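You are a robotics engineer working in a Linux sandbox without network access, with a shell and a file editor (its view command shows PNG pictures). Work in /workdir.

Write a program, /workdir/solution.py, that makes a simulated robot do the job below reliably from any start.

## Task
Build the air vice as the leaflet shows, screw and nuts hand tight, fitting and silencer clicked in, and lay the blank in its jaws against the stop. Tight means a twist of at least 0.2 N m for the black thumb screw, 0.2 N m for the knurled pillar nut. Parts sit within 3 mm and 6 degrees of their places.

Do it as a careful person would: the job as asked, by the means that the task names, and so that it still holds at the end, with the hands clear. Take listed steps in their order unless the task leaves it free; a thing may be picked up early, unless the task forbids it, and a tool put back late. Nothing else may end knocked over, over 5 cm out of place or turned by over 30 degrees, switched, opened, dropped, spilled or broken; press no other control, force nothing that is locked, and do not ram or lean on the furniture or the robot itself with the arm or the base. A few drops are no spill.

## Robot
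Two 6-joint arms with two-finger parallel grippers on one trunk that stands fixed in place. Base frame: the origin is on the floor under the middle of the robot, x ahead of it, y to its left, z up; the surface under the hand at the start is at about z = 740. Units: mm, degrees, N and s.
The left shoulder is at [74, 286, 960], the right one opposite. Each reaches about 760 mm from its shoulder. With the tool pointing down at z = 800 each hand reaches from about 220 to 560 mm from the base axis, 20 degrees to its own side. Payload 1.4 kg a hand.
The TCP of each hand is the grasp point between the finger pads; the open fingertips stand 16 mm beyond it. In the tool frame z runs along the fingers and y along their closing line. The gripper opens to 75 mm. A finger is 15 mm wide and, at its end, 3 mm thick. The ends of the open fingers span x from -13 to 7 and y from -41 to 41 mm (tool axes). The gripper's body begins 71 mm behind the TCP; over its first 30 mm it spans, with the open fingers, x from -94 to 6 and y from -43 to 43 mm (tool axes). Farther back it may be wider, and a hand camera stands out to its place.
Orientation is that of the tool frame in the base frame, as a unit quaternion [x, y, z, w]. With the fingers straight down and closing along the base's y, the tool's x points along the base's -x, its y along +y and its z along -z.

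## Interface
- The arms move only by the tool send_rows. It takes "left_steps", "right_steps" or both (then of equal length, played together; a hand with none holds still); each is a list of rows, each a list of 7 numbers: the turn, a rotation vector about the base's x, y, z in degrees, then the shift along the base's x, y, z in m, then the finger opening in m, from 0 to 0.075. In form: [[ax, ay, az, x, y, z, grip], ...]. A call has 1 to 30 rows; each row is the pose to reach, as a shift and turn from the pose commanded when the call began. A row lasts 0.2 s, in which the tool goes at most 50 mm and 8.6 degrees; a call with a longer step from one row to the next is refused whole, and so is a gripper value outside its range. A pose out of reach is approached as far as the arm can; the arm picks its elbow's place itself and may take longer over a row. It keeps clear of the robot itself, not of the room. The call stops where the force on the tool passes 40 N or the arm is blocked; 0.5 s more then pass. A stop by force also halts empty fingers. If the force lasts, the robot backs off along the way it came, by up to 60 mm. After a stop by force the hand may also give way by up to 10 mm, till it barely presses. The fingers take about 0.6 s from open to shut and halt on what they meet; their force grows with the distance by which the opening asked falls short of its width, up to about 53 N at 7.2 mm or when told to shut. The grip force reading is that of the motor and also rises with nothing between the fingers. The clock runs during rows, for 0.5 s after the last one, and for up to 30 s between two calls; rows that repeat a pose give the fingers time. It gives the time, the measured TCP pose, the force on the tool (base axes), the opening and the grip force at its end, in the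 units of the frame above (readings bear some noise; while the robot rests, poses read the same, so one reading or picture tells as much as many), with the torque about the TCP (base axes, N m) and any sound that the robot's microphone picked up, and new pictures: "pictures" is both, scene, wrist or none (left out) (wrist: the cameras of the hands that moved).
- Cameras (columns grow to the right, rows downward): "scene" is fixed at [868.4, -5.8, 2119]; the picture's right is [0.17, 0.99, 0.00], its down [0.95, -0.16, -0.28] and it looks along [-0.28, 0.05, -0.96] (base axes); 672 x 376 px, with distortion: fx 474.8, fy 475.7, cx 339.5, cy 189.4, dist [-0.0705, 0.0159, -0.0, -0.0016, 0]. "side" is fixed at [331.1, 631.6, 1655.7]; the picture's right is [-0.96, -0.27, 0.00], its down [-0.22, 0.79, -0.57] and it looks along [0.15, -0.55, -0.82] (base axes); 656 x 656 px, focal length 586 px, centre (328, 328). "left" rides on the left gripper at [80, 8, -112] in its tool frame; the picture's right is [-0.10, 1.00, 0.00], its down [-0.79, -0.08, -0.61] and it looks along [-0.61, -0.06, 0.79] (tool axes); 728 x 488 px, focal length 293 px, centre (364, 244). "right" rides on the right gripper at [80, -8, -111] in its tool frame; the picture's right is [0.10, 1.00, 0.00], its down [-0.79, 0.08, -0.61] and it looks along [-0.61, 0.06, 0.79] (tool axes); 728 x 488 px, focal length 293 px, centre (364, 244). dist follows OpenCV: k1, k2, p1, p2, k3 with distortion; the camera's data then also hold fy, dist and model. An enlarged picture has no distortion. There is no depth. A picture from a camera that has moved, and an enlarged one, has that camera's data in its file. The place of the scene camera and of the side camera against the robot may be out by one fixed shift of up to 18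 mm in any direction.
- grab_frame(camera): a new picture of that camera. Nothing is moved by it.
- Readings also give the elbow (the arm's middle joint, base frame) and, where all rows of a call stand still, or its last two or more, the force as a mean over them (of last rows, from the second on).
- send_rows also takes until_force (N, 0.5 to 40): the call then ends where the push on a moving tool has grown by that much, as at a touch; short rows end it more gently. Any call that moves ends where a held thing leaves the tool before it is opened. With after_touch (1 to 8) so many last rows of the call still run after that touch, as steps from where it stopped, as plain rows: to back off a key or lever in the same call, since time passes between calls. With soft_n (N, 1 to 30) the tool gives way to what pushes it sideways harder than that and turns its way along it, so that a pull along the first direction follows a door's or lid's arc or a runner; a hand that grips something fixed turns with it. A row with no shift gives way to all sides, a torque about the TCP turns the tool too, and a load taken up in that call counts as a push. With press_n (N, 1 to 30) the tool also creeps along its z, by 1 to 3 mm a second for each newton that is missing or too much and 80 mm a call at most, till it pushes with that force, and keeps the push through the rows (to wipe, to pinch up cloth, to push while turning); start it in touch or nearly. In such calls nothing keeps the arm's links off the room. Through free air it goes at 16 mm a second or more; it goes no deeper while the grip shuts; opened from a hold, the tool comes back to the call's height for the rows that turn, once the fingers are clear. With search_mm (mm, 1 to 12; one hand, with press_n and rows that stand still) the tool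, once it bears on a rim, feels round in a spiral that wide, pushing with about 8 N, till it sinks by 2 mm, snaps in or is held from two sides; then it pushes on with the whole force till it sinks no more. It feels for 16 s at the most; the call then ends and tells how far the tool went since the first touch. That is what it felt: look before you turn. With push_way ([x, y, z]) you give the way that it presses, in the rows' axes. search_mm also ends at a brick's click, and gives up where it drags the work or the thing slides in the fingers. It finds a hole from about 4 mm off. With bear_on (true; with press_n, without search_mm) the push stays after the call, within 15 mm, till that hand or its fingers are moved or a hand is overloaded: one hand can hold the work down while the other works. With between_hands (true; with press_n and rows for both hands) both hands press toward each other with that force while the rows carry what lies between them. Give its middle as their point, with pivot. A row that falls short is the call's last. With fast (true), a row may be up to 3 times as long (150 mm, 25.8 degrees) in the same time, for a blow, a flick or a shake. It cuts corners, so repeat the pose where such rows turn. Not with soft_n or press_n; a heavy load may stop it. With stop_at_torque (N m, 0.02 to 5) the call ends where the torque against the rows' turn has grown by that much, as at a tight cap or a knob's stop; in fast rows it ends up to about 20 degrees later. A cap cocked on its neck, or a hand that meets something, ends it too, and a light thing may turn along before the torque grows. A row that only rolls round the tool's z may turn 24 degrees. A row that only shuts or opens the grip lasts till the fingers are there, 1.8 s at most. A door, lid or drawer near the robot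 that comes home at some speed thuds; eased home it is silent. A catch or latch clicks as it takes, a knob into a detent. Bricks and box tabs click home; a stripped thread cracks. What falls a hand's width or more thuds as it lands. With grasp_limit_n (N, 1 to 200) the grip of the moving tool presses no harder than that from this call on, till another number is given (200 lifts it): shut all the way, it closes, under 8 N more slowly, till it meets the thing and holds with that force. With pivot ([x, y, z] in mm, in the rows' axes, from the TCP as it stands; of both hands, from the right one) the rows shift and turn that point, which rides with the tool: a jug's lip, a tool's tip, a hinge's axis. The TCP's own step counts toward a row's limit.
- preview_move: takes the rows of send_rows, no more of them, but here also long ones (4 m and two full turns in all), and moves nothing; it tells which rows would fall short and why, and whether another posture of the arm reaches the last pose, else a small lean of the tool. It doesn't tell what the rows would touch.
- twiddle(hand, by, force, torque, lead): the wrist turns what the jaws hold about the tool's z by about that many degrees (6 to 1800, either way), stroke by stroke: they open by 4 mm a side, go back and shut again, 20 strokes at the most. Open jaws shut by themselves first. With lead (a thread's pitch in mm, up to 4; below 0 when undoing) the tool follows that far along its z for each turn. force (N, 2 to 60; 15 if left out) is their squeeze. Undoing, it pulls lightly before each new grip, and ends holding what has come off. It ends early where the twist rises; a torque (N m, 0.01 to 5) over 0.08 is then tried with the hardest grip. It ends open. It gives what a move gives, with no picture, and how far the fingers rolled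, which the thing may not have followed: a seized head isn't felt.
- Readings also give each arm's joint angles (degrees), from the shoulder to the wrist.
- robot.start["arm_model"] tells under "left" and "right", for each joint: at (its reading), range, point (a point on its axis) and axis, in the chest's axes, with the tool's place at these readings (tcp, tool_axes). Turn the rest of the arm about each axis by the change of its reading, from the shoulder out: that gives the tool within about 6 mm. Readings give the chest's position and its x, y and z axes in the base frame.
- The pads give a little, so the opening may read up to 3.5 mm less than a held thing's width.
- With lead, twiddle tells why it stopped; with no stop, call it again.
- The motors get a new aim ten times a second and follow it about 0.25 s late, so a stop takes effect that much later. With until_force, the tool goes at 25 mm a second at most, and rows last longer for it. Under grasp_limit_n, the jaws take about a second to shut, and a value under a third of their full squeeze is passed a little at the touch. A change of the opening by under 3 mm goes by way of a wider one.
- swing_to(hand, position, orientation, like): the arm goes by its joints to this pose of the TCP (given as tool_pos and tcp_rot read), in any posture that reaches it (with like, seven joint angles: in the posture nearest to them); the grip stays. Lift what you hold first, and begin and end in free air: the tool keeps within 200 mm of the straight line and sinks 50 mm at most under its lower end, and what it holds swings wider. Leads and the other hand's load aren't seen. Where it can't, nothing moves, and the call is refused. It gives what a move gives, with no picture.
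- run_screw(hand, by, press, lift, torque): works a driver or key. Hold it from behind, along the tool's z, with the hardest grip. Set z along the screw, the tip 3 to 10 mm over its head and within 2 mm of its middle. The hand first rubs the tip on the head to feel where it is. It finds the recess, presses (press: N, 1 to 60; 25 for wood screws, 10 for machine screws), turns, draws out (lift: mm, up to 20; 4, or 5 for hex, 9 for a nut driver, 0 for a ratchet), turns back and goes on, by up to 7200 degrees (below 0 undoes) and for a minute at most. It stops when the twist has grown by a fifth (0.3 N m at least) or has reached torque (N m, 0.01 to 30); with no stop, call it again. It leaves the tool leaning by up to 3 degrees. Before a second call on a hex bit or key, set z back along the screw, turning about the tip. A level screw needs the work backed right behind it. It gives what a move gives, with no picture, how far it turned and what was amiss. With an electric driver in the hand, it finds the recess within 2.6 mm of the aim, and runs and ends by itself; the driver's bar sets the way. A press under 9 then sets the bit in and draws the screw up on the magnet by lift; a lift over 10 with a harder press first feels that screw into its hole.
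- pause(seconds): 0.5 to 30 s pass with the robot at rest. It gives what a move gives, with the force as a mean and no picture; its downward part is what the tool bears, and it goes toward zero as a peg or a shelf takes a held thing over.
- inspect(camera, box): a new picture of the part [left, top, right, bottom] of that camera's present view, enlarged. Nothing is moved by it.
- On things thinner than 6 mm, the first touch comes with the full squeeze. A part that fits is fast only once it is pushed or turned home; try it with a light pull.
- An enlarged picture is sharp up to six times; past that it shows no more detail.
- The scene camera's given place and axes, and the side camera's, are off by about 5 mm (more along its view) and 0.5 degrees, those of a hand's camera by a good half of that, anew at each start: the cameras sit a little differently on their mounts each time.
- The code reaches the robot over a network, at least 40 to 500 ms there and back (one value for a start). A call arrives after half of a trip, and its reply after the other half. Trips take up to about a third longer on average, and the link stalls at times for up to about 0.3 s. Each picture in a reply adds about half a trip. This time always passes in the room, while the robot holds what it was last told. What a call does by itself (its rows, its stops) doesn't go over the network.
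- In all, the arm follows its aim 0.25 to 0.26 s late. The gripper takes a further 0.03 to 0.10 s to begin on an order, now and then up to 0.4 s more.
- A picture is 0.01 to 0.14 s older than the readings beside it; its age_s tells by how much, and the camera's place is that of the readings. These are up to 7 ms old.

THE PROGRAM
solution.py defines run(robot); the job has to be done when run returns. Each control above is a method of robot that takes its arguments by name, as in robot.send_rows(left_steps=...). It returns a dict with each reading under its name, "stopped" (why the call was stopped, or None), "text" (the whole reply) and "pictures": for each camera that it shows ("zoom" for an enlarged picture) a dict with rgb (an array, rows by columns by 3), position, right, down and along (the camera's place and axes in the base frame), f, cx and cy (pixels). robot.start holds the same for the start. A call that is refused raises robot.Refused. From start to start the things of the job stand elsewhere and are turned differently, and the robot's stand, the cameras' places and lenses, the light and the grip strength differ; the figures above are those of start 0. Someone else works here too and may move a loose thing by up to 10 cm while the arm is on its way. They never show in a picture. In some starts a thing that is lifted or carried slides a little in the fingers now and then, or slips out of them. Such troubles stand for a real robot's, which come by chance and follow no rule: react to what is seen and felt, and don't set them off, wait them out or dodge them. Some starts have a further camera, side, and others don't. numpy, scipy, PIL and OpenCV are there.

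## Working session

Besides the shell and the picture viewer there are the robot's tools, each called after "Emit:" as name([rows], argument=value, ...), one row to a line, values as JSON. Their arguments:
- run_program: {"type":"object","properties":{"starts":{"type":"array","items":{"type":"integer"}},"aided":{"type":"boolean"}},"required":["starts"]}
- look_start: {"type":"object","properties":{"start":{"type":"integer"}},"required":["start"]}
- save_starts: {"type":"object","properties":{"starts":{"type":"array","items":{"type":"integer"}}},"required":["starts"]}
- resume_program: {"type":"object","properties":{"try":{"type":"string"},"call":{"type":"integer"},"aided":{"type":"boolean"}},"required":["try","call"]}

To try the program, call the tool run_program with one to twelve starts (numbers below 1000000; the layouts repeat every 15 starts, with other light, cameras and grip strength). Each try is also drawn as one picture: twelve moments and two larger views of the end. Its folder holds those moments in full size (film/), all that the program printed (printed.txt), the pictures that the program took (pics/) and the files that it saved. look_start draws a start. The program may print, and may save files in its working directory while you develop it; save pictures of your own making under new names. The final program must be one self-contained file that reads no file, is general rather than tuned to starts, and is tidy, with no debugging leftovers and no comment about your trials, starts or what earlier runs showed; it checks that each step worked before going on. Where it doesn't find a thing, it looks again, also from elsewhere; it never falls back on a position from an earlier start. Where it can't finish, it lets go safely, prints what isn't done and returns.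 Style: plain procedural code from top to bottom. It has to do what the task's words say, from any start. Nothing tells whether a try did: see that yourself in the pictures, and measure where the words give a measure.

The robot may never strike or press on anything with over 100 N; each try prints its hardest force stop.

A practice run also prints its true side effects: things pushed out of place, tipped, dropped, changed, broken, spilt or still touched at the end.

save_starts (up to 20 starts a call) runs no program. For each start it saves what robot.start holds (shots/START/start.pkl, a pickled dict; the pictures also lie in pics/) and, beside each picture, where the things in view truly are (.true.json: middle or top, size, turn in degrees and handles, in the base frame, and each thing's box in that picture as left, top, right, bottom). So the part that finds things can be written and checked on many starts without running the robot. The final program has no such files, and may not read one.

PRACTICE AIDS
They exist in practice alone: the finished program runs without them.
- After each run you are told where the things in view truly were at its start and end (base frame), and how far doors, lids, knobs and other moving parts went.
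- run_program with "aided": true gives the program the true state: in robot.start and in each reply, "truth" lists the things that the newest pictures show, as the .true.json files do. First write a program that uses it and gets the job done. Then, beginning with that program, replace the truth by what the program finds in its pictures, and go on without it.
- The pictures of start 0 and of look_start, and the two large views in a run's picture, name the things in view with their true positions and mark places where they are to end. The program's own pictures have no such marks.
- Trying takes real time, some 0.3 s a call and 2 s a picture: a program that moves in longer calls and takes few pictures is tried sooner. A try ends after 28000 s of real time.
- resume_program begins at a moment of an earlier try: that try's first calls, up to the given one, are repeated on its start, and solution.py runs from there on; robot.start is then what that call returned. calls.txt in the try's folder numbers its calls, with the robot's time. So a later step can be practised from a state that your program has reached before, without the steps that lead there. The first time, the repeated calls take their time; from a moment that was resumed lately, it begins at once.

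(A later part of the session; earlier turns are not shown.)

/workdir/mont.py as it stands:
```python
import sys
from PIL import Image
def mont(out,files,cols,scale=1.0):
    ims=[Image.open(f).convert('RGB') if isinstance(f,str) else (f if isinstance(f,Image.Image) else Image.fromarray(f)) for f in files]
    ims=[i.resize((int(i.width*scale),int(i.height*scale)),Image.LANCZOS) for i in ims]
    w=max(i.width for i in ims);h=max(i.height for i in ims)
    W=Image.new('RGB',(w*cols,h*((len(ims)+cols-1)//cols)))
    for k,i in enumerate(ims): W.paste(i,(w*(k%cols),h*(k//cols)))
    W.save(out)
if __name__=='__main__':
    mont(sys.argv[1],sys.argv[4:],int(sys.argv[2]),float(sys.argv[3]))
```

```bash
cd /workdir/dev && cat s3_vision.py s4_arm.py
```

```text
# ---------------------------------------------------------------- fitting shapes to pictures

def make_view(picture, correction=np.eye(4)):
    """A picture with its camera's pose in the map."""
    u, _, vt = np.linalg.svd(np.column_stack([picture["right"], picture["down"], picture["along"]]))
    image = np.ascontiguousarray(picture["rgb"])
    f, cx, cy = picture["f"], picture["cx"] - 0.5, picture["cy"] - 0.5
    if picture.get("dist") is not None:
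        lens = np.array([[f, 0, cx], [0, picture.get("fy", f), cy], [0, 0, 1]])
        plain = np.array([[f, 0, cx], [0, f, cy], [0, 0, 1]])
        image = cv2.undistort(image, lens, np.asarray(picture["dist"], float), None, plain)
    read = pose(u @ vt, picture["position"])
    return dict(read=read, T=correction @ read, f=f, c=np.array([cx, cy]), image=image,
                size=np.array(image.shape[1::-1]), cache={})


def project(view, points):
    local = apply(inv(view["T"]), points)
    return local[..., :2] / np.maximum(local[..., 2:], 1) * view["f"] + view["c"], local[..., 2]


def sight(view, pixel):
    return unit(view["T"][:3, :3] @ np.r_[(pixel - view["c"]) / view["f"], 1])


def on_level(view, pixel, z):
    ray = sight(view, pixel)
    return view["T"][:3, 3] + ray * (z - view["T"][2, 3]) / min(ray[2], -0.02)


def middle(thing):
    return apply(thing["T"], SHAPES[thing["kind"]]["middle"])


def halved(view, level):
    """The picture, halved so many times."""
    if level == 0:
        return view["image"]
    if level not in view["cache"]:
        view["cache"][level] = cv2.pyrDown(halved(view, level - 1).astype(np.float32))
    return view["cache"][level]


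def outline(thing, eye):
    """A thing's sharp edges and its round flanks as seen from eye: points, directions, spacing."""
    model = SHAPES[thing["kind"]]
    points, directions = [model["points"]], [model["directions"]]
    eye = apply(inv(thing["T"]), eye)
    for F, r0, z0, r1, z1 in model["cones"]:
        x, y, z = (eye - F[:3, 3]) @ F[:3, :3]
        cosine = (r0 + (r1 - r0) * (z - z0) / (z1 - z0)) / (np.hypot(x, y) + 1e-6)
        for side in (-1, 1) if abs(cosine) < 0.9 else ():
            a = np.arctan2(y, x) + side * np.arccos(cosine)
            ends = apply(F, [[r * np.cos(a), r * np.sin(a), h] for r, h in ((r0, z0), (r1, z1))])
            flank, along = line_points(*ends, 0.7)
            points.append(flank)
            directions.append(along)
    points = np.vstack(points)
    gaps = np.r_[model["gaps"], np.full(len(points) - len(model["gaps"]), 0.7)]
    return apply(thing["T"], points), np.vstack(directions) @ thing["T"][:3, :3].T, gaps


def hidden(points, eye, solids):
    """Which points the solids hide from eye."""
    covered = np.zeros(len(points), bool)
    length = np.linalg.norm(points - eye, axis=1)
    rays = (points - eye) / length[:, None]
    for solid in solids:
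        model, grown = SHAPES[solid["kind"]], solid.get("grown", -0.05)
        to = middle(solid) - eye
        near = np.flatnonzero((to @ to - (rays @ to) ** 2 < (model["radius"] + 3) ** 2) & ~covered)
        if not len(near):
            continue
        start, ways = apply(inv(solid["T"]), eye), rays[near] @ solid["T"][:3, :3]
        to = model["centres"] - start
        i, k = np.nonzero((to * to).sum(1) - (ways @ to.T) ** 2 < (model["radii"] + 2) ** 2)
        outside = (model["planes"][..., :3] @ start + model["planes"][..., 3] - grown)[k]
        slope = np.einsum("npc,nc->np", model["planes"][k, :, :3], ways[i])
        cut = -outside / np.where(np.abs(slope) < 1e-9, 1e-9, slope)
        enter = np.where(slope <= -1e-9, cut, 0).max(1, initial=0)
        leave = np.where(slope > -1e-9, cut, 1e9).min(1, initial=1e9)
        covered[near[i[enter < np.minimum(leave, length[near[i]])]]] = True
    return covered


def visible_edges(view, things, blockers, pixels=4.0, most=500):
    """Edge points of the things that the view should show: points, directions, the things' doubts."""
    eye = view["T"][:3, 3]
    parts = [outline(thing, eye) for thing in things]
    points, directions, gaps = (np.concatenate(column) for column in zip(*parts))
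    doubts = np.concatenate([np.full(len(p[0]), t.get("doubt", 0) if len(things) > 1 else 0)
                             for p, t in zip(parts, things)])
    at, depth = project(view, points)
    share = np.linalg.norm(project(view, points + directions * gaps[:, None])[0] - at, axis=1) / pixels
    share = np.minimum(share, 1) * ((depth > 20) & (at > 3).all(1) & (at < view["size"] - 4).all(1))
    share *= min(1, 2 * most / (share.sum() + 1e-9))
    keep = np.flatnonzero(np.arange(len(share)) * 0.618034 % 1 < share)
    keep = keep[~hidden(points[keep], eye, list(things) + list(blockers))]
    return points[keep], directions[keep], doubts[keep]


def edge_normals(view, points, directions):
    at = project(view, points)[0]
    along = unit(project(view, points + 0.05 * directions)[0] - at)
    return at, along[:, ::-1] * [-1, 1]


def edges_across(view, at, normals, reach):
    """For each pixel, the offsets and strengths (0 to 1) of the sharp steps along its normal."""
    level = int(np.clip(np.log2(reach / 5), 0, 3))
    scale = 2 ** level
    steps = np.arange(-int(reach / scale) - 5, int(reach / scale) + 6)
    grid = at[:, None] / scale + steps[:, None] * normals[:, None]
    image = halved(view, level)
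    rows = [cv2.remap(image, (grid + side * (normals[:, ::-1] * [1, -1])[:, None]).astype(np.float32), None,
                      cv2.INTER_LINEAR, borderMode=cv2.BORDER_REPLICATE).astype(np.float32)
            for side in (-1.8, -0.6, 0.6, 1.8)]
    kernel = np.array([[0.10, 0.08, -0.25, -0.55, 0, 0.55, 0.25, -0.08, -0.10]], np.float32)
    step = np.linalg.norm(cv2.filter2D(sum(rows) / 4, -1, kernel), axis=2)[:, 3:-3]
    slant = np.linalg.norm(cv2.blur(rows[3] + rows[2] - rows[1] - rows[0], (3, 1)), axis=2)[:, 4:-4] / 4
    before, here, after = step[:, :-2], step[:, 1:-1], step[:, 2:]
    peak = (here > before) & (here >= after)
    offsets = steps[4:-4] + np.where(peak, (after - before) / (2 * (2 * here - before - after) + 1e-6), 0)
    grain = view_grain(view) / scale ** 0.7 + 0.8
    power = (here / (grain + 1.2 * slant)) ** 3
    strength = peak * power / (1 + power) * (here > 0.3 * cv2.dilate(here, np.ones((1, 9), np.uint8)))
    return offsets * scale, strength * (0.7 + 0.3 * here / (here + 6 * grain))


def view_grain(view):
    if "grain" not in view["cache"]:
        rows = view["image"][::6].astype(np.float32)
        view["cache"]["grain"] = 0.9 * np.median(np.linalg.norm(rows[:, 2:] - rows[:, :-2], axis=2))
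    return view["cache"]["grain"]


def moved(things, X):
    return [dict(thing, T=X @ thing["T"]) for thing in things]


def fit(things, views, blockers, prior, pivot, reach, start=np.eye(4), most=500):
    """Finds the motion X of the things, taken as one body, that lays their edges on the pictures'.

    prior is X's covariance about pivot, reach how far off (mm) start may be. Gives X, what the
    pictures alone know of it, the share of the edges that were found and their number.
    """
    X, stiffness = start, np.linalg.inv(prior)
    scales = [view["f"] / np.linalg.norm(apply(X, pivot) - view["T"][:3, 3]) for view in views]
    stages = int(np.clip(np.ceil(np.log2(reach * max(scales) / 2)), 1, 5))
    for stage in range(stages + 1):
        if stage in (0, stages - 1):
            seen = [visible_edges(view, moved(things, X), blockers, most=most) for view in views]
            seen_at = X
        data = []
        for view, scale, (points, directions, doubts) in zip(views, scales, seen):
            if len(points) > 3:
                since = X @ inv(seen_at)
                width = 2.0 if stage == stages else max(reach * scale / 2 ** stage, 2.5)
                at, normals = edge_normals(view, apply(since, points), directions @ since[:3, :3].T)
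                slack = doubts * view["f"] / project(view, points)[1]
                data.append((view, apply(inv(seen_at), points), at, normals, np.hypot(width / 2, slack), slack,
                             *edges_across(view, at, normals, width + min(2 * slack.max(), 5))))
        for _ in range(4):
            known, pull, found, count = np.zeros((6, 6)), np.zeros(6), 0.0, 0
            for view, points, at, normals, width, slack, offsets, strength in data:
                points = apply(X, points)
                now, depth = project(view, points)
                miss = offsets - ((now - at) * normals).sum(1)[:, None]
                weights = strength * np.exp(-0.5 * (miss / width[:, None]) ** 2)
                total = weights.sum(1)
                error = (weights ** 2 * miss).sum(1) / ((weights ** 2).sum(1) + 1e-12)
                push = np.c_[normals * view["f"], -((now - view["c"]) * normals).sum(1)] / depth[:, None]
                push = push @ view["T"][:3, :3].T
                J = np.c_[push, np.cross(points - apply(X, pivot), push)]
                trust = total ** 2 / (total ** 2 + 0.08) / (0.6 * width ** 3 + 12 * slack ** 2)
                known += J.T @ (J * trust[:, None])
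                pull += J.T @ (trust * error)
                found += np.minimum(weights.max(1) * 1.4, 1).sum()
                count += len(points)
            twist = np.linalg.solve(known + stiffness, pull - stiffness @ pose_twist(X, pivot))
            X = twist_pose(twist, apply(X, pivot)) @ X
    twist = pose_twist(X, pivot)
    odd = max(twist @ stiffness @ twist - 16, 0)
    return dict(X=X, known=known, support=found / max(count, 1) - 0.006 * odd, count=count)


def edge_maps(view, level):
    """Eight maps (0 to 255) of how clearly an edge of each direction runs close by each pixel."""
    if ("edges", level) not in view["cache"]:
        image = halved(view, level).astype(np.float32)
        image = cv2.GaussianBlur(image, (0, 0), 0.7) - 0.9 * cv2.GaussianBlur(image, (0, 0), 2.2)
        gx, gy = cv2.Sobel(image, -1, 1, 0), cv2.Sobel(image, -1, 0, 1)
        xx, yy, xy = (cv2.transform(g, np.ones((1, 3))) for g in (gx * gx, gy * gy, gx * gy))
        energy = np.hypot(xx - yy, 2 * xy) + 1e-6
        clear = energy / (energy + (3.2 * view_grain(view) / 1.6 ** level + 7) ** 2)
        clear *= energy > 0.25 * cv2.dilate(energy, np.ones((5, 5), np.uint8))
        cosine, sine = (xx - yy) / energy, 2 * xy / energy
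        maps = []
        for angle in np.arange(8) * np.pi / 4:
            match = np.clip((cosine * float(np.cos(angle)) + sine * float(np.sin(angle)) - 0.55) * 3, 0, 1)
            near = cv2.GaussianBlur(cv2.dilate(match * clear, np.ones((3, 3), np.uint8)), (0, 0), 1.0)
            maps.append(np.clip(near - 0.6 * cv2.blur(near, (21, 21)), 0, 1) * 255)
        view["cache"]["edges", level] = np.array(maps, np.uint8)
    return view["cache"]["edges", level]


def slide(maps, channels, at, size=None):
    """Mean of the maps under a set of pixels, for each shift of the set up to size (the maps' own, if none)."""
    height, width = maps.shape[1:]
    total = np.zeros(size or (height, width), np.uint16)
    for channel, (u, v) in zip(channels, np.rint(at).astype(int).tolist()):
        u0, u1, v0, v1 = max(u, 0), min(u + total.shape[1], width), max(v, 0), min(v + total.shape[0], height)
        if u0 < u1 and v0 < v1:
            total[v0 - v:v1 - v, u0 - u:u1 - u] += maps[channel, v0:v1, u0:u1]
    return total / np.float32(255 * max(len(at), 1))


def edge_scores(view, points, directions, level, reach):
    """How well the edge points match the picture for each shift (in pixels of that level)."""
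    stride = len(points) // 200 + 1
    at, normals = edge_normals(view, points[::stride], directions[::stride])
    channels = np.rint(np.arctan2(normals[:, 1], normals[:, 0]) * 8 / np.pi).astype(int) % 8
    return slide(edge_maps(view, level), channels, at / 2 ** level - reach, (2 * reach + 1,) * 2)


def search(things, views, blockers, prior, pivot, tries, level=1):
    """Like fit, where the prior is too wide for it: tries poses from the prior in the first view."""
    view, random = views[0], np.random.default_rng(1)
    points, directions, _ = visible_edges(view, things, blockers, 4.0, 200)
    if len(points) < 8:
        return dict(X=np.eye(4), known=np.zeros((6, 6)), support=0.0, count=0)
    centre = points[np.linalg.norm(points - np.median(points, axis=0), axis=1).argmin()]
    home, depth = project(view, centre)
    H = np.array([project(view, apply(twist_pose(1e-3 * e, pivot), centre))[0] - home for e in np.eye(6)]).T * 1e3
    in_picture = H @ prior @ H.T
    gain = prior @ H.T @ np.linalg.inv(in_picture)
    reach = int(min(3.2 * np.sqrt(np.linalg.eigvalsh(in_picture).max()), 220) / 2 ** level) + 2
    shifts = (np.mgrid[-reach:reach + 1, -reach:reach + 1][::-1].transpose(1, 2, 0)) * 2 ** level
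    unlikely = 0.004 * ((shifts @ np.linalg.inv(in_picture)) * shifts).sum(2)
    guesses = []
    for i in range(tries):
        twist = np.linalg.cholesky(prior) @ random.standard_normal(6) * (i > 0)
        twist -= gain @ H @ twist
        X = twist_pose(twist, pivot)
        scores = edge_scores(view, apply(X, points), directions @ X[:3, :3].T, level, reach) - unlikely
        aim = project(view, apply(X, centre))[0] + shifts.reshape(-1, 2)[scores.argmax()]
        for _ in range(2):
            twist += gain @ (aim - project(view, apply(twist_pose(twist, pivot), centre))[0])
        guesses.append((scores.max(), twist_pose(twist, pivot)))
    guesses.sort(key=lambda guess: -guess[0])
    fits = [fit(things, views, blockers, prior, pivot, 5 * 2 ** level * depth / view["f"], X, 250)
            for _, X in guesses[:1 + tries // 12]]
    best = max(fits, key=lambda f: f["support"] * min(1, f["count"] / (0.6 * len(points))))
    return fit(things, views, blockers, prior, pivot, 3 * depth / view["f"], best["X"])


# ---------------------------------------------------------------- the arms' geometry

LIMITS = np.array([[-125, -60, 24, -88, -88, -118], [125, 112, 170, 88, 88, 118]], float)
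WRIST = np.array([-44.0, 0.0, -166.3])
OFFSET, UPPER_ARM, FOREARM, CROOK, WRIST_LINK = 20.0, 264.0, 252.24, 13.76, 74.0


def tool_pose(arm, angles):
    """The tool's pose at these joint angles, and its twist for a degree of each joint."""
    links = ((0, 0, 0), (OFFSET, 0, 0), (0, 0, UPPER_ARM), ry(-CROOK) @ (0, 0, FOREARM), (0, 0, WRIST_LINK), (0, 0, 0))
    T, axes, points = pose(p=arm.shoulder), [], []
    for link, axis, angle in zip(links, (2, 1, 1, 1, 0, 2), np.radians(angles)):
        T = T @ pose(rot(np.eye(3)[axis] * angle), link)
        axes.append(T[:3, axis])
        points.append(T[:3, 3])
    T = T @ pose(p=-WRIST)
    return T, np.radians(np.vstack([np.cross(axes, T[:3, 3] - points).T, np.transpose(axes)]))


def joint_angles(arm, T):
    """The joint angles for one tool pose or a stack of them, and the degrees left to the nearest limit."""
    R = T[..., :3, :3]
    x, y, z = np.moveaxis(R @ WRIST + T[..., :3, 3] - arm.shoulder, -1, 0)
    swing = np.arctan2(y, x)
    c, s = np.cos(swing)[..., None], np.sin(swing)[..., None]
    outward, sideways = c * R[..., 0, :] + s * R[..., 1, :], c * R[..., 1, :] - s * R[..., 0, :]
    pitch = np.arctan2(outward[..., 2], R[..., 2, 2]) % (2 * np.pi)
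    out, up = np.hypot(x, y) - OFFSET - WRIST_LINK * np.sin(pitch), z - WRIST_LINK * np.cos(pitch)
    cosine = (out ** 2 + up ** 2 - UPPER_ARM ** 2 - FOREARM ** 2) / (2 * UPPER_ARM * FOREARM)
    elbow = np.arccos(np.clip(cosine, -1, 1))
    shoulder = np.arctan2(out, up) - np.arctan2(FOREARM * np.sin(elbow), UPPER_ARM + FOREARM * np.cos(elbow))
    angles = np.degrees(np.stack([swing, shoulder, elbow + np.radians(CROOK), pitch - shoulder - elbow - np.radians(CROOK),
                                  -np.arcsin(np.clip(sideways[..., 2], -1, 1)),
                                  np.arctan2(sideways[..., 0], sideways[..., 1])], -1))
    return angles, np.minimum(angles - LIMITS[0], LIMITS[1] - angles).min(-1)
```

```bash
cd /workdir/dev && cat s5_find.py f1.py tools.py lib.py; cat ../solution.py
```

```text
# ---------------------------------------------------------------- finding things

def overhead(views, area, scale=1.6):
    """Joins views from one place into one that looks straight down on area (x0, x1, y0, y1).

    The first view is the widest, and the others take over its brightness.
    """
    eye = views[0]["T"][:3, 3]
    size = np.array([area[3] - area[2], area[1] - area[0]]) * scale // 2 * 2
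    top = dict(T=pose(rz(90) @ DOWN, eye), f=scale * (eye[2] - TABLE), size=size.astype(int), cache={},
               c=np.array([area[3] - eye[1], area[1] - eye[0]]) * scale)
    total, weights = 0, 0
    for i, view in enumerate(views):
        to, of = (np.array([[v["f"], 0, v["c"][0]], [0, v["f"], v["c"][1]], [0, 0, 1]]) @ v["T"][:3, :3].T
                  for v in (top, view))
        ramp = np.minimum(*np.meshgrid(*(np.minimum(np.arange(n), np.arange(n)[::-1]) for n in view["size"])))
        layers = np.dstack([view["image"], np.minimum(ramp, 25)]).astype(np.uint8)
        layers = cv2.warpPerspective(layers, to @ np.linalg.inv(of), top["size"])
        image, weight = layers[..., :3].astype(np.float32), layers[..., 3:].astype(np.float32)
        if i == 0:
            wide, total, weights = image, image * 0.5, np.full_like(weight, 0.5)
        both = (weight[::8, ::8, 0] > 0) & (wide[::8, ::8, 1] > 0)
        if i and both.any():
            total += image * np.median((wide[::8, ::8][both] + 1) / (image[::8, ::8][both] + 1), axis=0) * weight
            weights += weight
    top["image"] = np.clip(total / weights, 0, 255).astype(np.uint8)
    return top


# Colours are logarithms of red / green, green / blue and green, less the table's: (mean, tolerance).
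STEEL, BLACK = ((-0.23, -0.29, 0.5), (0.08, 0.1, 0.6)), ((-0.23, -0.31, -0.5), (0.08, 0.1, 0.45))
TINTS = dict(base=((-0.35, -0.45, 0), (0.1, 0.1, 0.6)), rack=((-0.05, 0.1, 0.15), (0.06, 0.08, 0.4)),
             fixed=BLACK, screw=BLACK, slider=((0.8, -0.1, -0.5), (0.25, 0.2, 0.8)),
             keeper=((-0.06, 0.55, 0.5), (0.12, 0.2, 0.6)), guard=((-0.05, 0.85, 0.4), (0.1, 0.3, 0.6)),
             pin=((0.4, 0.3, 0), (0.13, 0.3, 0.6)), fitting=((-0.75, -0.8, 0), (0.25, 0.25, 0.7)),
             silencer=((0.1, 0.55, -0.1), (0.12, 0.22, 0.6)), table=((0, 0, 0), (0.08, 0.12, 0.8)))
KINDS = dict(cylinder=1, slider=1, fixed=1, blank=1, guard=1, keeper=2, soft=2, screw=1, nut=4, spacer=1, pin=1,
             fitting=1, silencer=1, dowel=2)


def tint_map(top, kind):
    """How well (0 to 1) each pixel of the halved view has the colour of that kind of thing."""
    if "colours" not in top["cache"]:
        colours = cv2.transform(np.log(halved(top, 1) + 3), np.array([[1.0, -1, 0], [0, 1, -1], [0, 1, 0]]))
        sample = colours[::4, ::4].reshape(-1, 3)
        wood = sample[(np.abs(sample[:, :2] - (0.27, 0.31)) < 0.13).all(1)]
        top["cache"]["colours"] = colours - np.float32(np.median(wood, axis=0) if len(wood) else (0.27, 0.31, 4.8))
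    mean, tolerance = np.float32(TINTS.get(kind, STEEL))
    return np.exp(-0.5 * cv2.transform(((top["cache"]["colours"] - mean) / tolerance) ** 2, np.ones((1, 3))) ** 1.5)


def rests(kind):
    """The poses in which a thing can lie on a level surface, the upright one first."""
    model = SHAPES[kind]
    volumes = [ConvexHull(piece).volume for piece in model["pieces"]]
    planes = ConvexHull(model["corners"] - np.average(model["centres"], 0, volumes)).equations
    ups = [UP]
    for plane in planes:
        up = -plane[:3] if kind not in ROUND else np.array([np.hypot(*plane[:2]), 0, -plane[2]])
        if plane[3] > planes[planes[:, :3] @ plane[:3] > 0.7, 3].max() - 0.01 and max(ups @ up) < 0.99:
            ups.append(up)
    return [resting(kind, turn_onto(up + (1e-6, 0, 0), UP)) for up in ups]


def resting(kind, R):
    """The pose with that turn which puts a thing on z = 0, its middle over the origin."""
    model = SHAPES[kind]
    return pose(R, -np.r_[(R @ model["middle"])[:2], (model["corners"] @ R[2]).min()])


def stencil(kind, rest):
    """What shows of a thing from straight above: edge points, their directions, points just inside and outside."""
    thing, eye = dict(kind=kind, T=rest), UP * 900
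    points, directions, gaps = outline(thing, eye)
    shown = ~hidden(points, eye, [thing]) & (np.abs(directions[:, 2]) < 0.95)
    length = np.cumsum(gaps * shown)
    chosen = np.searchsorted(length, (np.arange(70) + 0.5) / 70 * length[-1])
    points, directions = points[chosen], directions[chosen]
    across = unit(np.cross(directions, UP)) * np.clip(SHAPES[kind]["radius"] / 20, 2.5, 5)
    beside = np.vstack([points + across, points - across])
    inside = hidden(eye + (beside - eye) * 1.2, eye, [thing])
    return points, directions, beside[inside][::2], beside[~inside][::2]


def sightings(top, tint, kind, rest, most):
    """The best places for a thing in that rest: score, turn, and the pixel of a point of it."""
    points, directions, inside, outside = stencil(kind, rest)
    anchor = points.mean(0)
    maps = np.concatenate([edge_maps(top, 1), np.uint8(tint * 255)[None]])
    symmetric = 360 if kind not in ("slider", "guard", "blank") or lean(rest) > 1 else 180
    step = min(300 / np.ptp(points[:, :2], axis=0).max(), 15)
    best, turns = np.zeros(tint.shape, np.float32), np.zeros(tint.shape, np.float32)
    for turn in [0] if kind in ROUND and abs(rest[2, 2]) > 0.99 else np.arange(0, symmetric, step):
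        axes = rz(-turn) @ top["T"][:3, :2]
        at = [(p - anchor) @ axes * top["f"] / 2 / (top["T"][2, 3] - TABLE - anchor[2]) for p in (points, inside, outside)]
        along = directions @ axes
        channels = np.rint(np.arctan2(along[:, 0], -along[:, 1]) * 8 / np.pi).astype(int) % 8
        colour = slide(maps, [8] * len(at[1]), at[1]) - 0.5 * slide(maps, [8] * len(at[2]), at[2])
        score = (slide(maps, channels, at[0]) + 0.05) * colour
        turns[score > best] = turn
        best = np.maximum(best, score)
    found = []
    for _ in range(most):
        _, score, _, (u, v) = cv2.minMaxLoc(best)
        found.append((score, pose(rz(turns[v, u])) @ shifted(rest, -anchor), anchor[2], np.array([2.0 * u, 2.0 * v])))
        cv2.circle(best, (u, v), 10, 0, -1)
    return [sighting for sighting in found if sighting[0] > 0.03]


def levels(things, kind, T):
    """The heights at which a thing with its foot about there may stand."""
    found = {0}
    for thing in things:
        x, y, _ = apply(inv(thing["T"]), T[:3, 3])
        if thing["kind"] == "rack" and abs(x) < 140 and abs(y) < 57:
            found = {RACK_TOP} | (found if abs(x) > 130 or abs(y) > 47 or lean(T) > 5 else set())
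            if kind in ROUND and min(np.hypot(x - hole[0], y - hole[1]) for hole in RACK_HOLES) < 3:
                found.add(dict(pin=4, dowel=4, screw=4, silencer=8, fitting=8).get(kind, RACK_TOP))
        if thing["kind"] == "base" and abs(x) < 135 and abs(y) < 65:
            found = {DECK, RAIL} | (found if lean(T) > 5 else set())
    return found


def candidates(top, others, things, kind, poses, most, bare=("rack",)):
    """Things of a kind that the view from above shows besides the known ones, the clearest first."""
    tint = tint_map(top, kind)
    for thing in things:
        for piece in SHAPES[thing["kind"]]["pieces"][thing["kind"] in bare:]:
            corners = project(top, apply(thing["T"], piece))[0] / 2
            cv2.fillConvexPoly(tint, cv2.convexHull(np.rint(corners).clip(-9999, 9999).astype(np.int32)), 0)
    found = []
    seen = sorted((s for rest in poses for s in sightings(top, tint, kind, rest, most)), key=lambda s: -s[0])
    for score, T, height, pixel in seen[:most + len(poses) - 1]:
        for level in (0, 4, 8, RACK_TOP, DECK, RAIL):
            thing = dict(kind=kind, T=shifted(T, on_level(top, pixel, TABLE + level + height)), doubt=1.5)
            if level in levels(things, kind, thing["T"]):
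                loose = 0.3 if lean(T) < 1 else 6
                result = fit([thing], [top] + others, things, spread((3, 3, loose), (loose, loose, 5)), middle(thing), 3)
                clear = (result["support"] + score) * min(1, result["count"] / 12)
                found.append(dict(thing, T=result["X"] @ thing["T"], clear=clear))
    found.sort(key=lambda thing: -thing["clear"])
    return [thing for i, thing in enumerate(found)
            if all(np.linalg.norm((middle(thing) - middle(other))[:2]) > 0.8 * SHAPES[kind]["radius"] for other in found[:i])]
from lib import *
import time
TOPS=pickle.load(open('TOPS.pkl','rb')); W={}
for i in map(int,sys.argv[1:]):
    top=TOPS[i]; things=[]; t0=time.time(); TR=moved(truth(i),top['X']); out=[]
    for kind,n in {'base':1,'leaflet':1,'rack':1,**KINDS}.items():
        c=candidates(top,[],things,kind,rests(kind)[:1],n+3)
        if kind=='base':
            f=fit(c[:1],[top],[],spread(20,(.01,.01,1)),middle(c[0]),4); c[0]['T']=f['X']@c[0]['T']; dz=TABLE-c[0]['T'][2,3]
            top['T'][2,3]+=dz; c[0]['T'][2,3]+=dz; TR=moved(TR,pose(p=(0,0,dz))); out.append('dz %.1f'%dz)
        things+=c[:n]; s=kind+' '+','.join('%.2f'%t['clear'] for t in c[:n])+'|'+''.join('%.2f'%t['clear'] for t in c[n:n+1])
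        for t in TR:
            if t['kind']==kind and c:
                b=min(c[:n],key=lambda x:np.linalg.norm(middle(x)-middle(t))); e=np.linalg.norm((middle(b)-middle(t))[:2]); ye=wrap(heading(b['T'])-heading(t['T']))
                if kind in('slider','guard','blank'): ye=wrap(2*ye)/2
                if e>5 or (kind not in ROUND and abs(ye)>3): s+=' ERR %.0f %.0f'%(e,ye)
        out.append(s)
    print(i,round(time.time()-t0),'s;','; '.join(out)); top['cache'].clear()
    cv2.imwrite(f'../v/s{i}.png',overlay(top,things)[...,::-1])
import pickle,sys,glob,json
sys.path.insert(0,'/workdir')
from mont import mont
np.set_printoptions(precision=2,suppress=True,linewidth=200)
def overlay(view,things,blockers=(),im=None,col=(0,255,0),s=1):
    if im is None: im=cv2.resize(view['image'],None,fx=s,fy=s,interpolation=cv2.INTER_CUBIC)
    P,_,_=visible_edges(view,things,blockers,4/s,5000)
    for u,v in (project(view,P)[0]+.5)*s-.5: cv2.circle(im,(int(round(u*8)),int(round(v*8))),6,col,-1,cv2.LINE_AA,3)
    return im
def truth(i):
    d={}
    for f in glob.glob(f'/workdir/shots/{i}/pics/*.true.json'):
        for t in json.load(open(f))['things']: d[(t['name'],tuple(t['centre']))]=t
    return [tthing(t) for t in d.values()]
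KIND={'short dowel pin':'dowel','fixed jaw':'fixed','sliding jaw':'slider','keeper strip':'keeper','stepped soft jaw':'soft','air cylinder':'cylinder','rod guard':'guard','orange tipped stop pin':'pin','trial blank':'blank','black thumb screw':'screw','knurled pillar nut':'nut'}
def tthing(t):
    k=KIND[t['name']]; R=rz(t['yaw'])
    return dict(kind=k,T=pose(R,np.array(t['centre'])-R@SHAPES[k]['middle']),tilt=t['tilt'])
def fit_dims(kind,obs,fixed=(),rounds=5,sig=1.5):
    # obs: list of dict(views,T,blockers,prior)
    f,d=PM[kind]; names=[n for n in d if n not in fixed]; d0=dict(d)
    for n in names: d[n]+=np.random.uniform(-.01,.01)
    for rd in range(rounds):
        SHAPES[kind]=f(**d); S0=SHAPES[kind]
        pert=[f(**{**d,n:d[n]+1e-5}) for n in names]
        n=len(names); A=np.zeros((n+6*len(obs),)*2); b=np.zeros(len(A)); rms=[]
        A[:n,:n]=np.eye(n)/sig**2; b[:n]=[(d0[k]-d[k])/sig**2 for k in names]
        for oi,o in enumerate(obs):
            sl=np.r_[np.arange(n),n+6*oi+np.arange(6)]; th=dict(kind=kind,T=o['T'])
            A[np.ix_(sl[n:],sl[n:])]+=np.linalg.inv(o.get('prior',spread(5,3)))*(30 if 'mean' in o else 1)
            if 'mean' in o: b[sl[n:]]-=30*np.linalg.inv(o['prior'])@pose_twist(o['T']@inv(o['mean']),o['mean'][:3,3])
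            for v in o['views']:
                eye=v['T'][:3,3]; SHAPES[kind]=S0; P,D,_=outline(th,eye); dP=[]
                for S in pert: SHAPES[kind]=S; dP.append((outline(th,eye)[0]-P)/1e-5)
                SHAPES[kind]=S0
                at,z=project(v,P); k=(z>20)&(at>5).all(1)&(at<v['size']-6).all(1)&~hidden(P,eye,[th]+o.get('blockers',[]))
                if k.sum()<5: continue
                P,D,z=P[k],D[k],z[k]; dP=np.array(dP)[:,k]; at,N=edge_normals(v,P,D)
                w=max(1.0,np.median(v['f']/z)*[1,.6,.35,.2,.1,.1,.1,.1][rd]); off,st=edges_across(v,at,N,min(2*w+1,9.9))
                W=st*np.exp(-.5*(off/w)**2); tot=W.sum(1); e=(W**2*off).sum(1)/((W**2).sum(1)+1e-12)
                push=(np.c_[N*v['f'],-((at-v['c'])*N).sum(1)]/z[:,None])@v['T'][:3,:3].T
                J=np.c_[(dP*push).sum(2).T,push,np.cross(P-o['T'][:3,3],push)]; tr=tot**2/(tot**2+.08)
                A[np.ix_(sl,sl)]+=J.T@(J*tr[:,None]); b[sl]+=J.T@(tr*e); rms.append((np.sqrt((tr*e*e).sum()/tr.sum()),tr.mean()))
        x=np.linalg.solve(A,b)
        for i,k in enumerate(names): d[k]+=x[i]
        for oi,o in enumerate(obs): o['T']=twist_pose(x[n+6*oi:n+6*oi+6],o['T'][:3,3])@o['T']
    SHAPES[kind]=f(**d); sd=np.sqrt(np.diag(np.linalg.inv(A)))
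    print(kind,' '.join('%s=%.2f%s'%(k,d[k],'(%.1f)'%s if s>.1 else '') for k,s in zip(names,sd)),'| rms,found',np.mean(rms,0))
def save_dims(): json.dump({k:v[1] for k,v in PM.items()},open('/workdir/dev/dims.json','w'))
def tool(r,h): return pose(Rotation.from_quat(r[h+'_tcp_rot']).as_matrix(),r[h+'_tool_pos'])
def rectify(v,T,ax,lim,at,s=5,g=10):
    # plane of frame T spanned by axes ax=(i,j); lim=(a0,a1,b0,b1); third coordinate = at
    a=np.arange(lim[0],lim[1],1/s); b=np.arange(lim[2],lim[3],1/s); P=np.full((len(b),len(a),3),float(at))
    P[...,ax[0]]=a[None]; P[...,ax[1]]=b[:,None]
    im=cv2.remap(v['image'],project(v,apply(T,P))[0].astype(np.float32),None,cv2.INTER_CUBIC); o=im.copy()
    for x in np.arange(np.ceil(lim[0]/g)*g,lim[1],g): u=int((x-lim[0])*s); cv2.line(o,(u,0),(u,len(b)),(255,255,0)); cv2.putText(im,'%g'%x,(u+1,10),0,.35,(255,255,255)); cv2.putText(o,'%g'%x,(u+1,10),0,.35,(255,255,255))
    for y in np.arange(np.ceil(lim[2]/g)*g,lim[3],g): u=int((y-lim[2])*s); cv2.line(o,(0,u),(len(a),u),(255,255,0)); cv2.putText(im,'%g'%y,(1,u-1),0,.35,(255,255,255)); cv2.putText(o,'%g'%y,(1,u-1),0,.35,(255,255,255))
    return cv2.addWeighted(im,.75,o,.25,0)
import glob as _g
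for _f in sorted(_g.glob('/workdir/dev/s[0-9]_*.py'))+['/workdir/dev/tools.py']: exec(compile(open(_f).read(),_f,'exec'))
import sys
sys.path.insert(0,'/workdir/dev')
from plib import *
def run(robot):
    D=[]; rng=np.random.default_rng(0); arms={}
    for h,s in (('left',1),('right',-1)):
        arm=arms[h]=SimpleNamespace(name=h,s=-s,shoulder=np.array([60,300*s,960.]),park=pose(ry(-30)@DOWN,(580 if s>0 else 450,250*s,880)),grip=75)
        robot.swing_to(hand=h,position=list(arm.park[:3,3]),orientation=list(Rotation.from_matrix(arm.park[:3,:3]).as_quat())); arm.sent=arm.park; arm.a=joint_angles(arm,arm.park)[0]
    def send(tag,ds):
        rows={}
        for arm in arms.values():
            C=arm.sent; Ts=[tool_pose(arm,arm.a+d)[0] for d in ds]; arm.sent=Ts[-1]
            rows[arm.name+'_steps']=[list(np.degrees(rotvec(T[:3,:3]@C[:3,:3].T)))+list((T[:3,3]-C[:3,3])/1000)+[arm.grip/1000] for T in Ts]
        t0=time.time(); r=robot.send_rows(**rows,fast=True); out=[]
        for h,arm in arms.items():
            s=arm.s; a=(np.array(r[h+'_joint angles'])[[0,1,3,4,5,6]]-[0,0,0,0,90,0])*[s,1,1,1,s,s]
            T,J=tool_pose(arm,a); a=a+np.linalg.lstsq(J[:3],np.array(r[h+'_tool_pos'])-T[:3,3],rcond=None)[0]
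            out.append((a-arm.a,J.T@np.r_[np.array(r[h+'_force'])/1000,r[h+'_moment']]*57.3,J))
        D.append((tag,ds[-1],out,r['time_s'],time.time()-t0))
    B=np.array([.55,1.4,-1.05,.95,.7,.56])
    for per in (1,2):
      for g in (.7,1,1.2,1.4,1.7,2,2.5):
        for off in (-1,1):
          for end in (-1,1):
            send((per,g,off,end),[B*off*2]*3+[B*g*end*(-1)**(i//per) for i in range(16)][::-1]+[B*0])
    pickle.dump(D,open('D.pkl','wb'))
```

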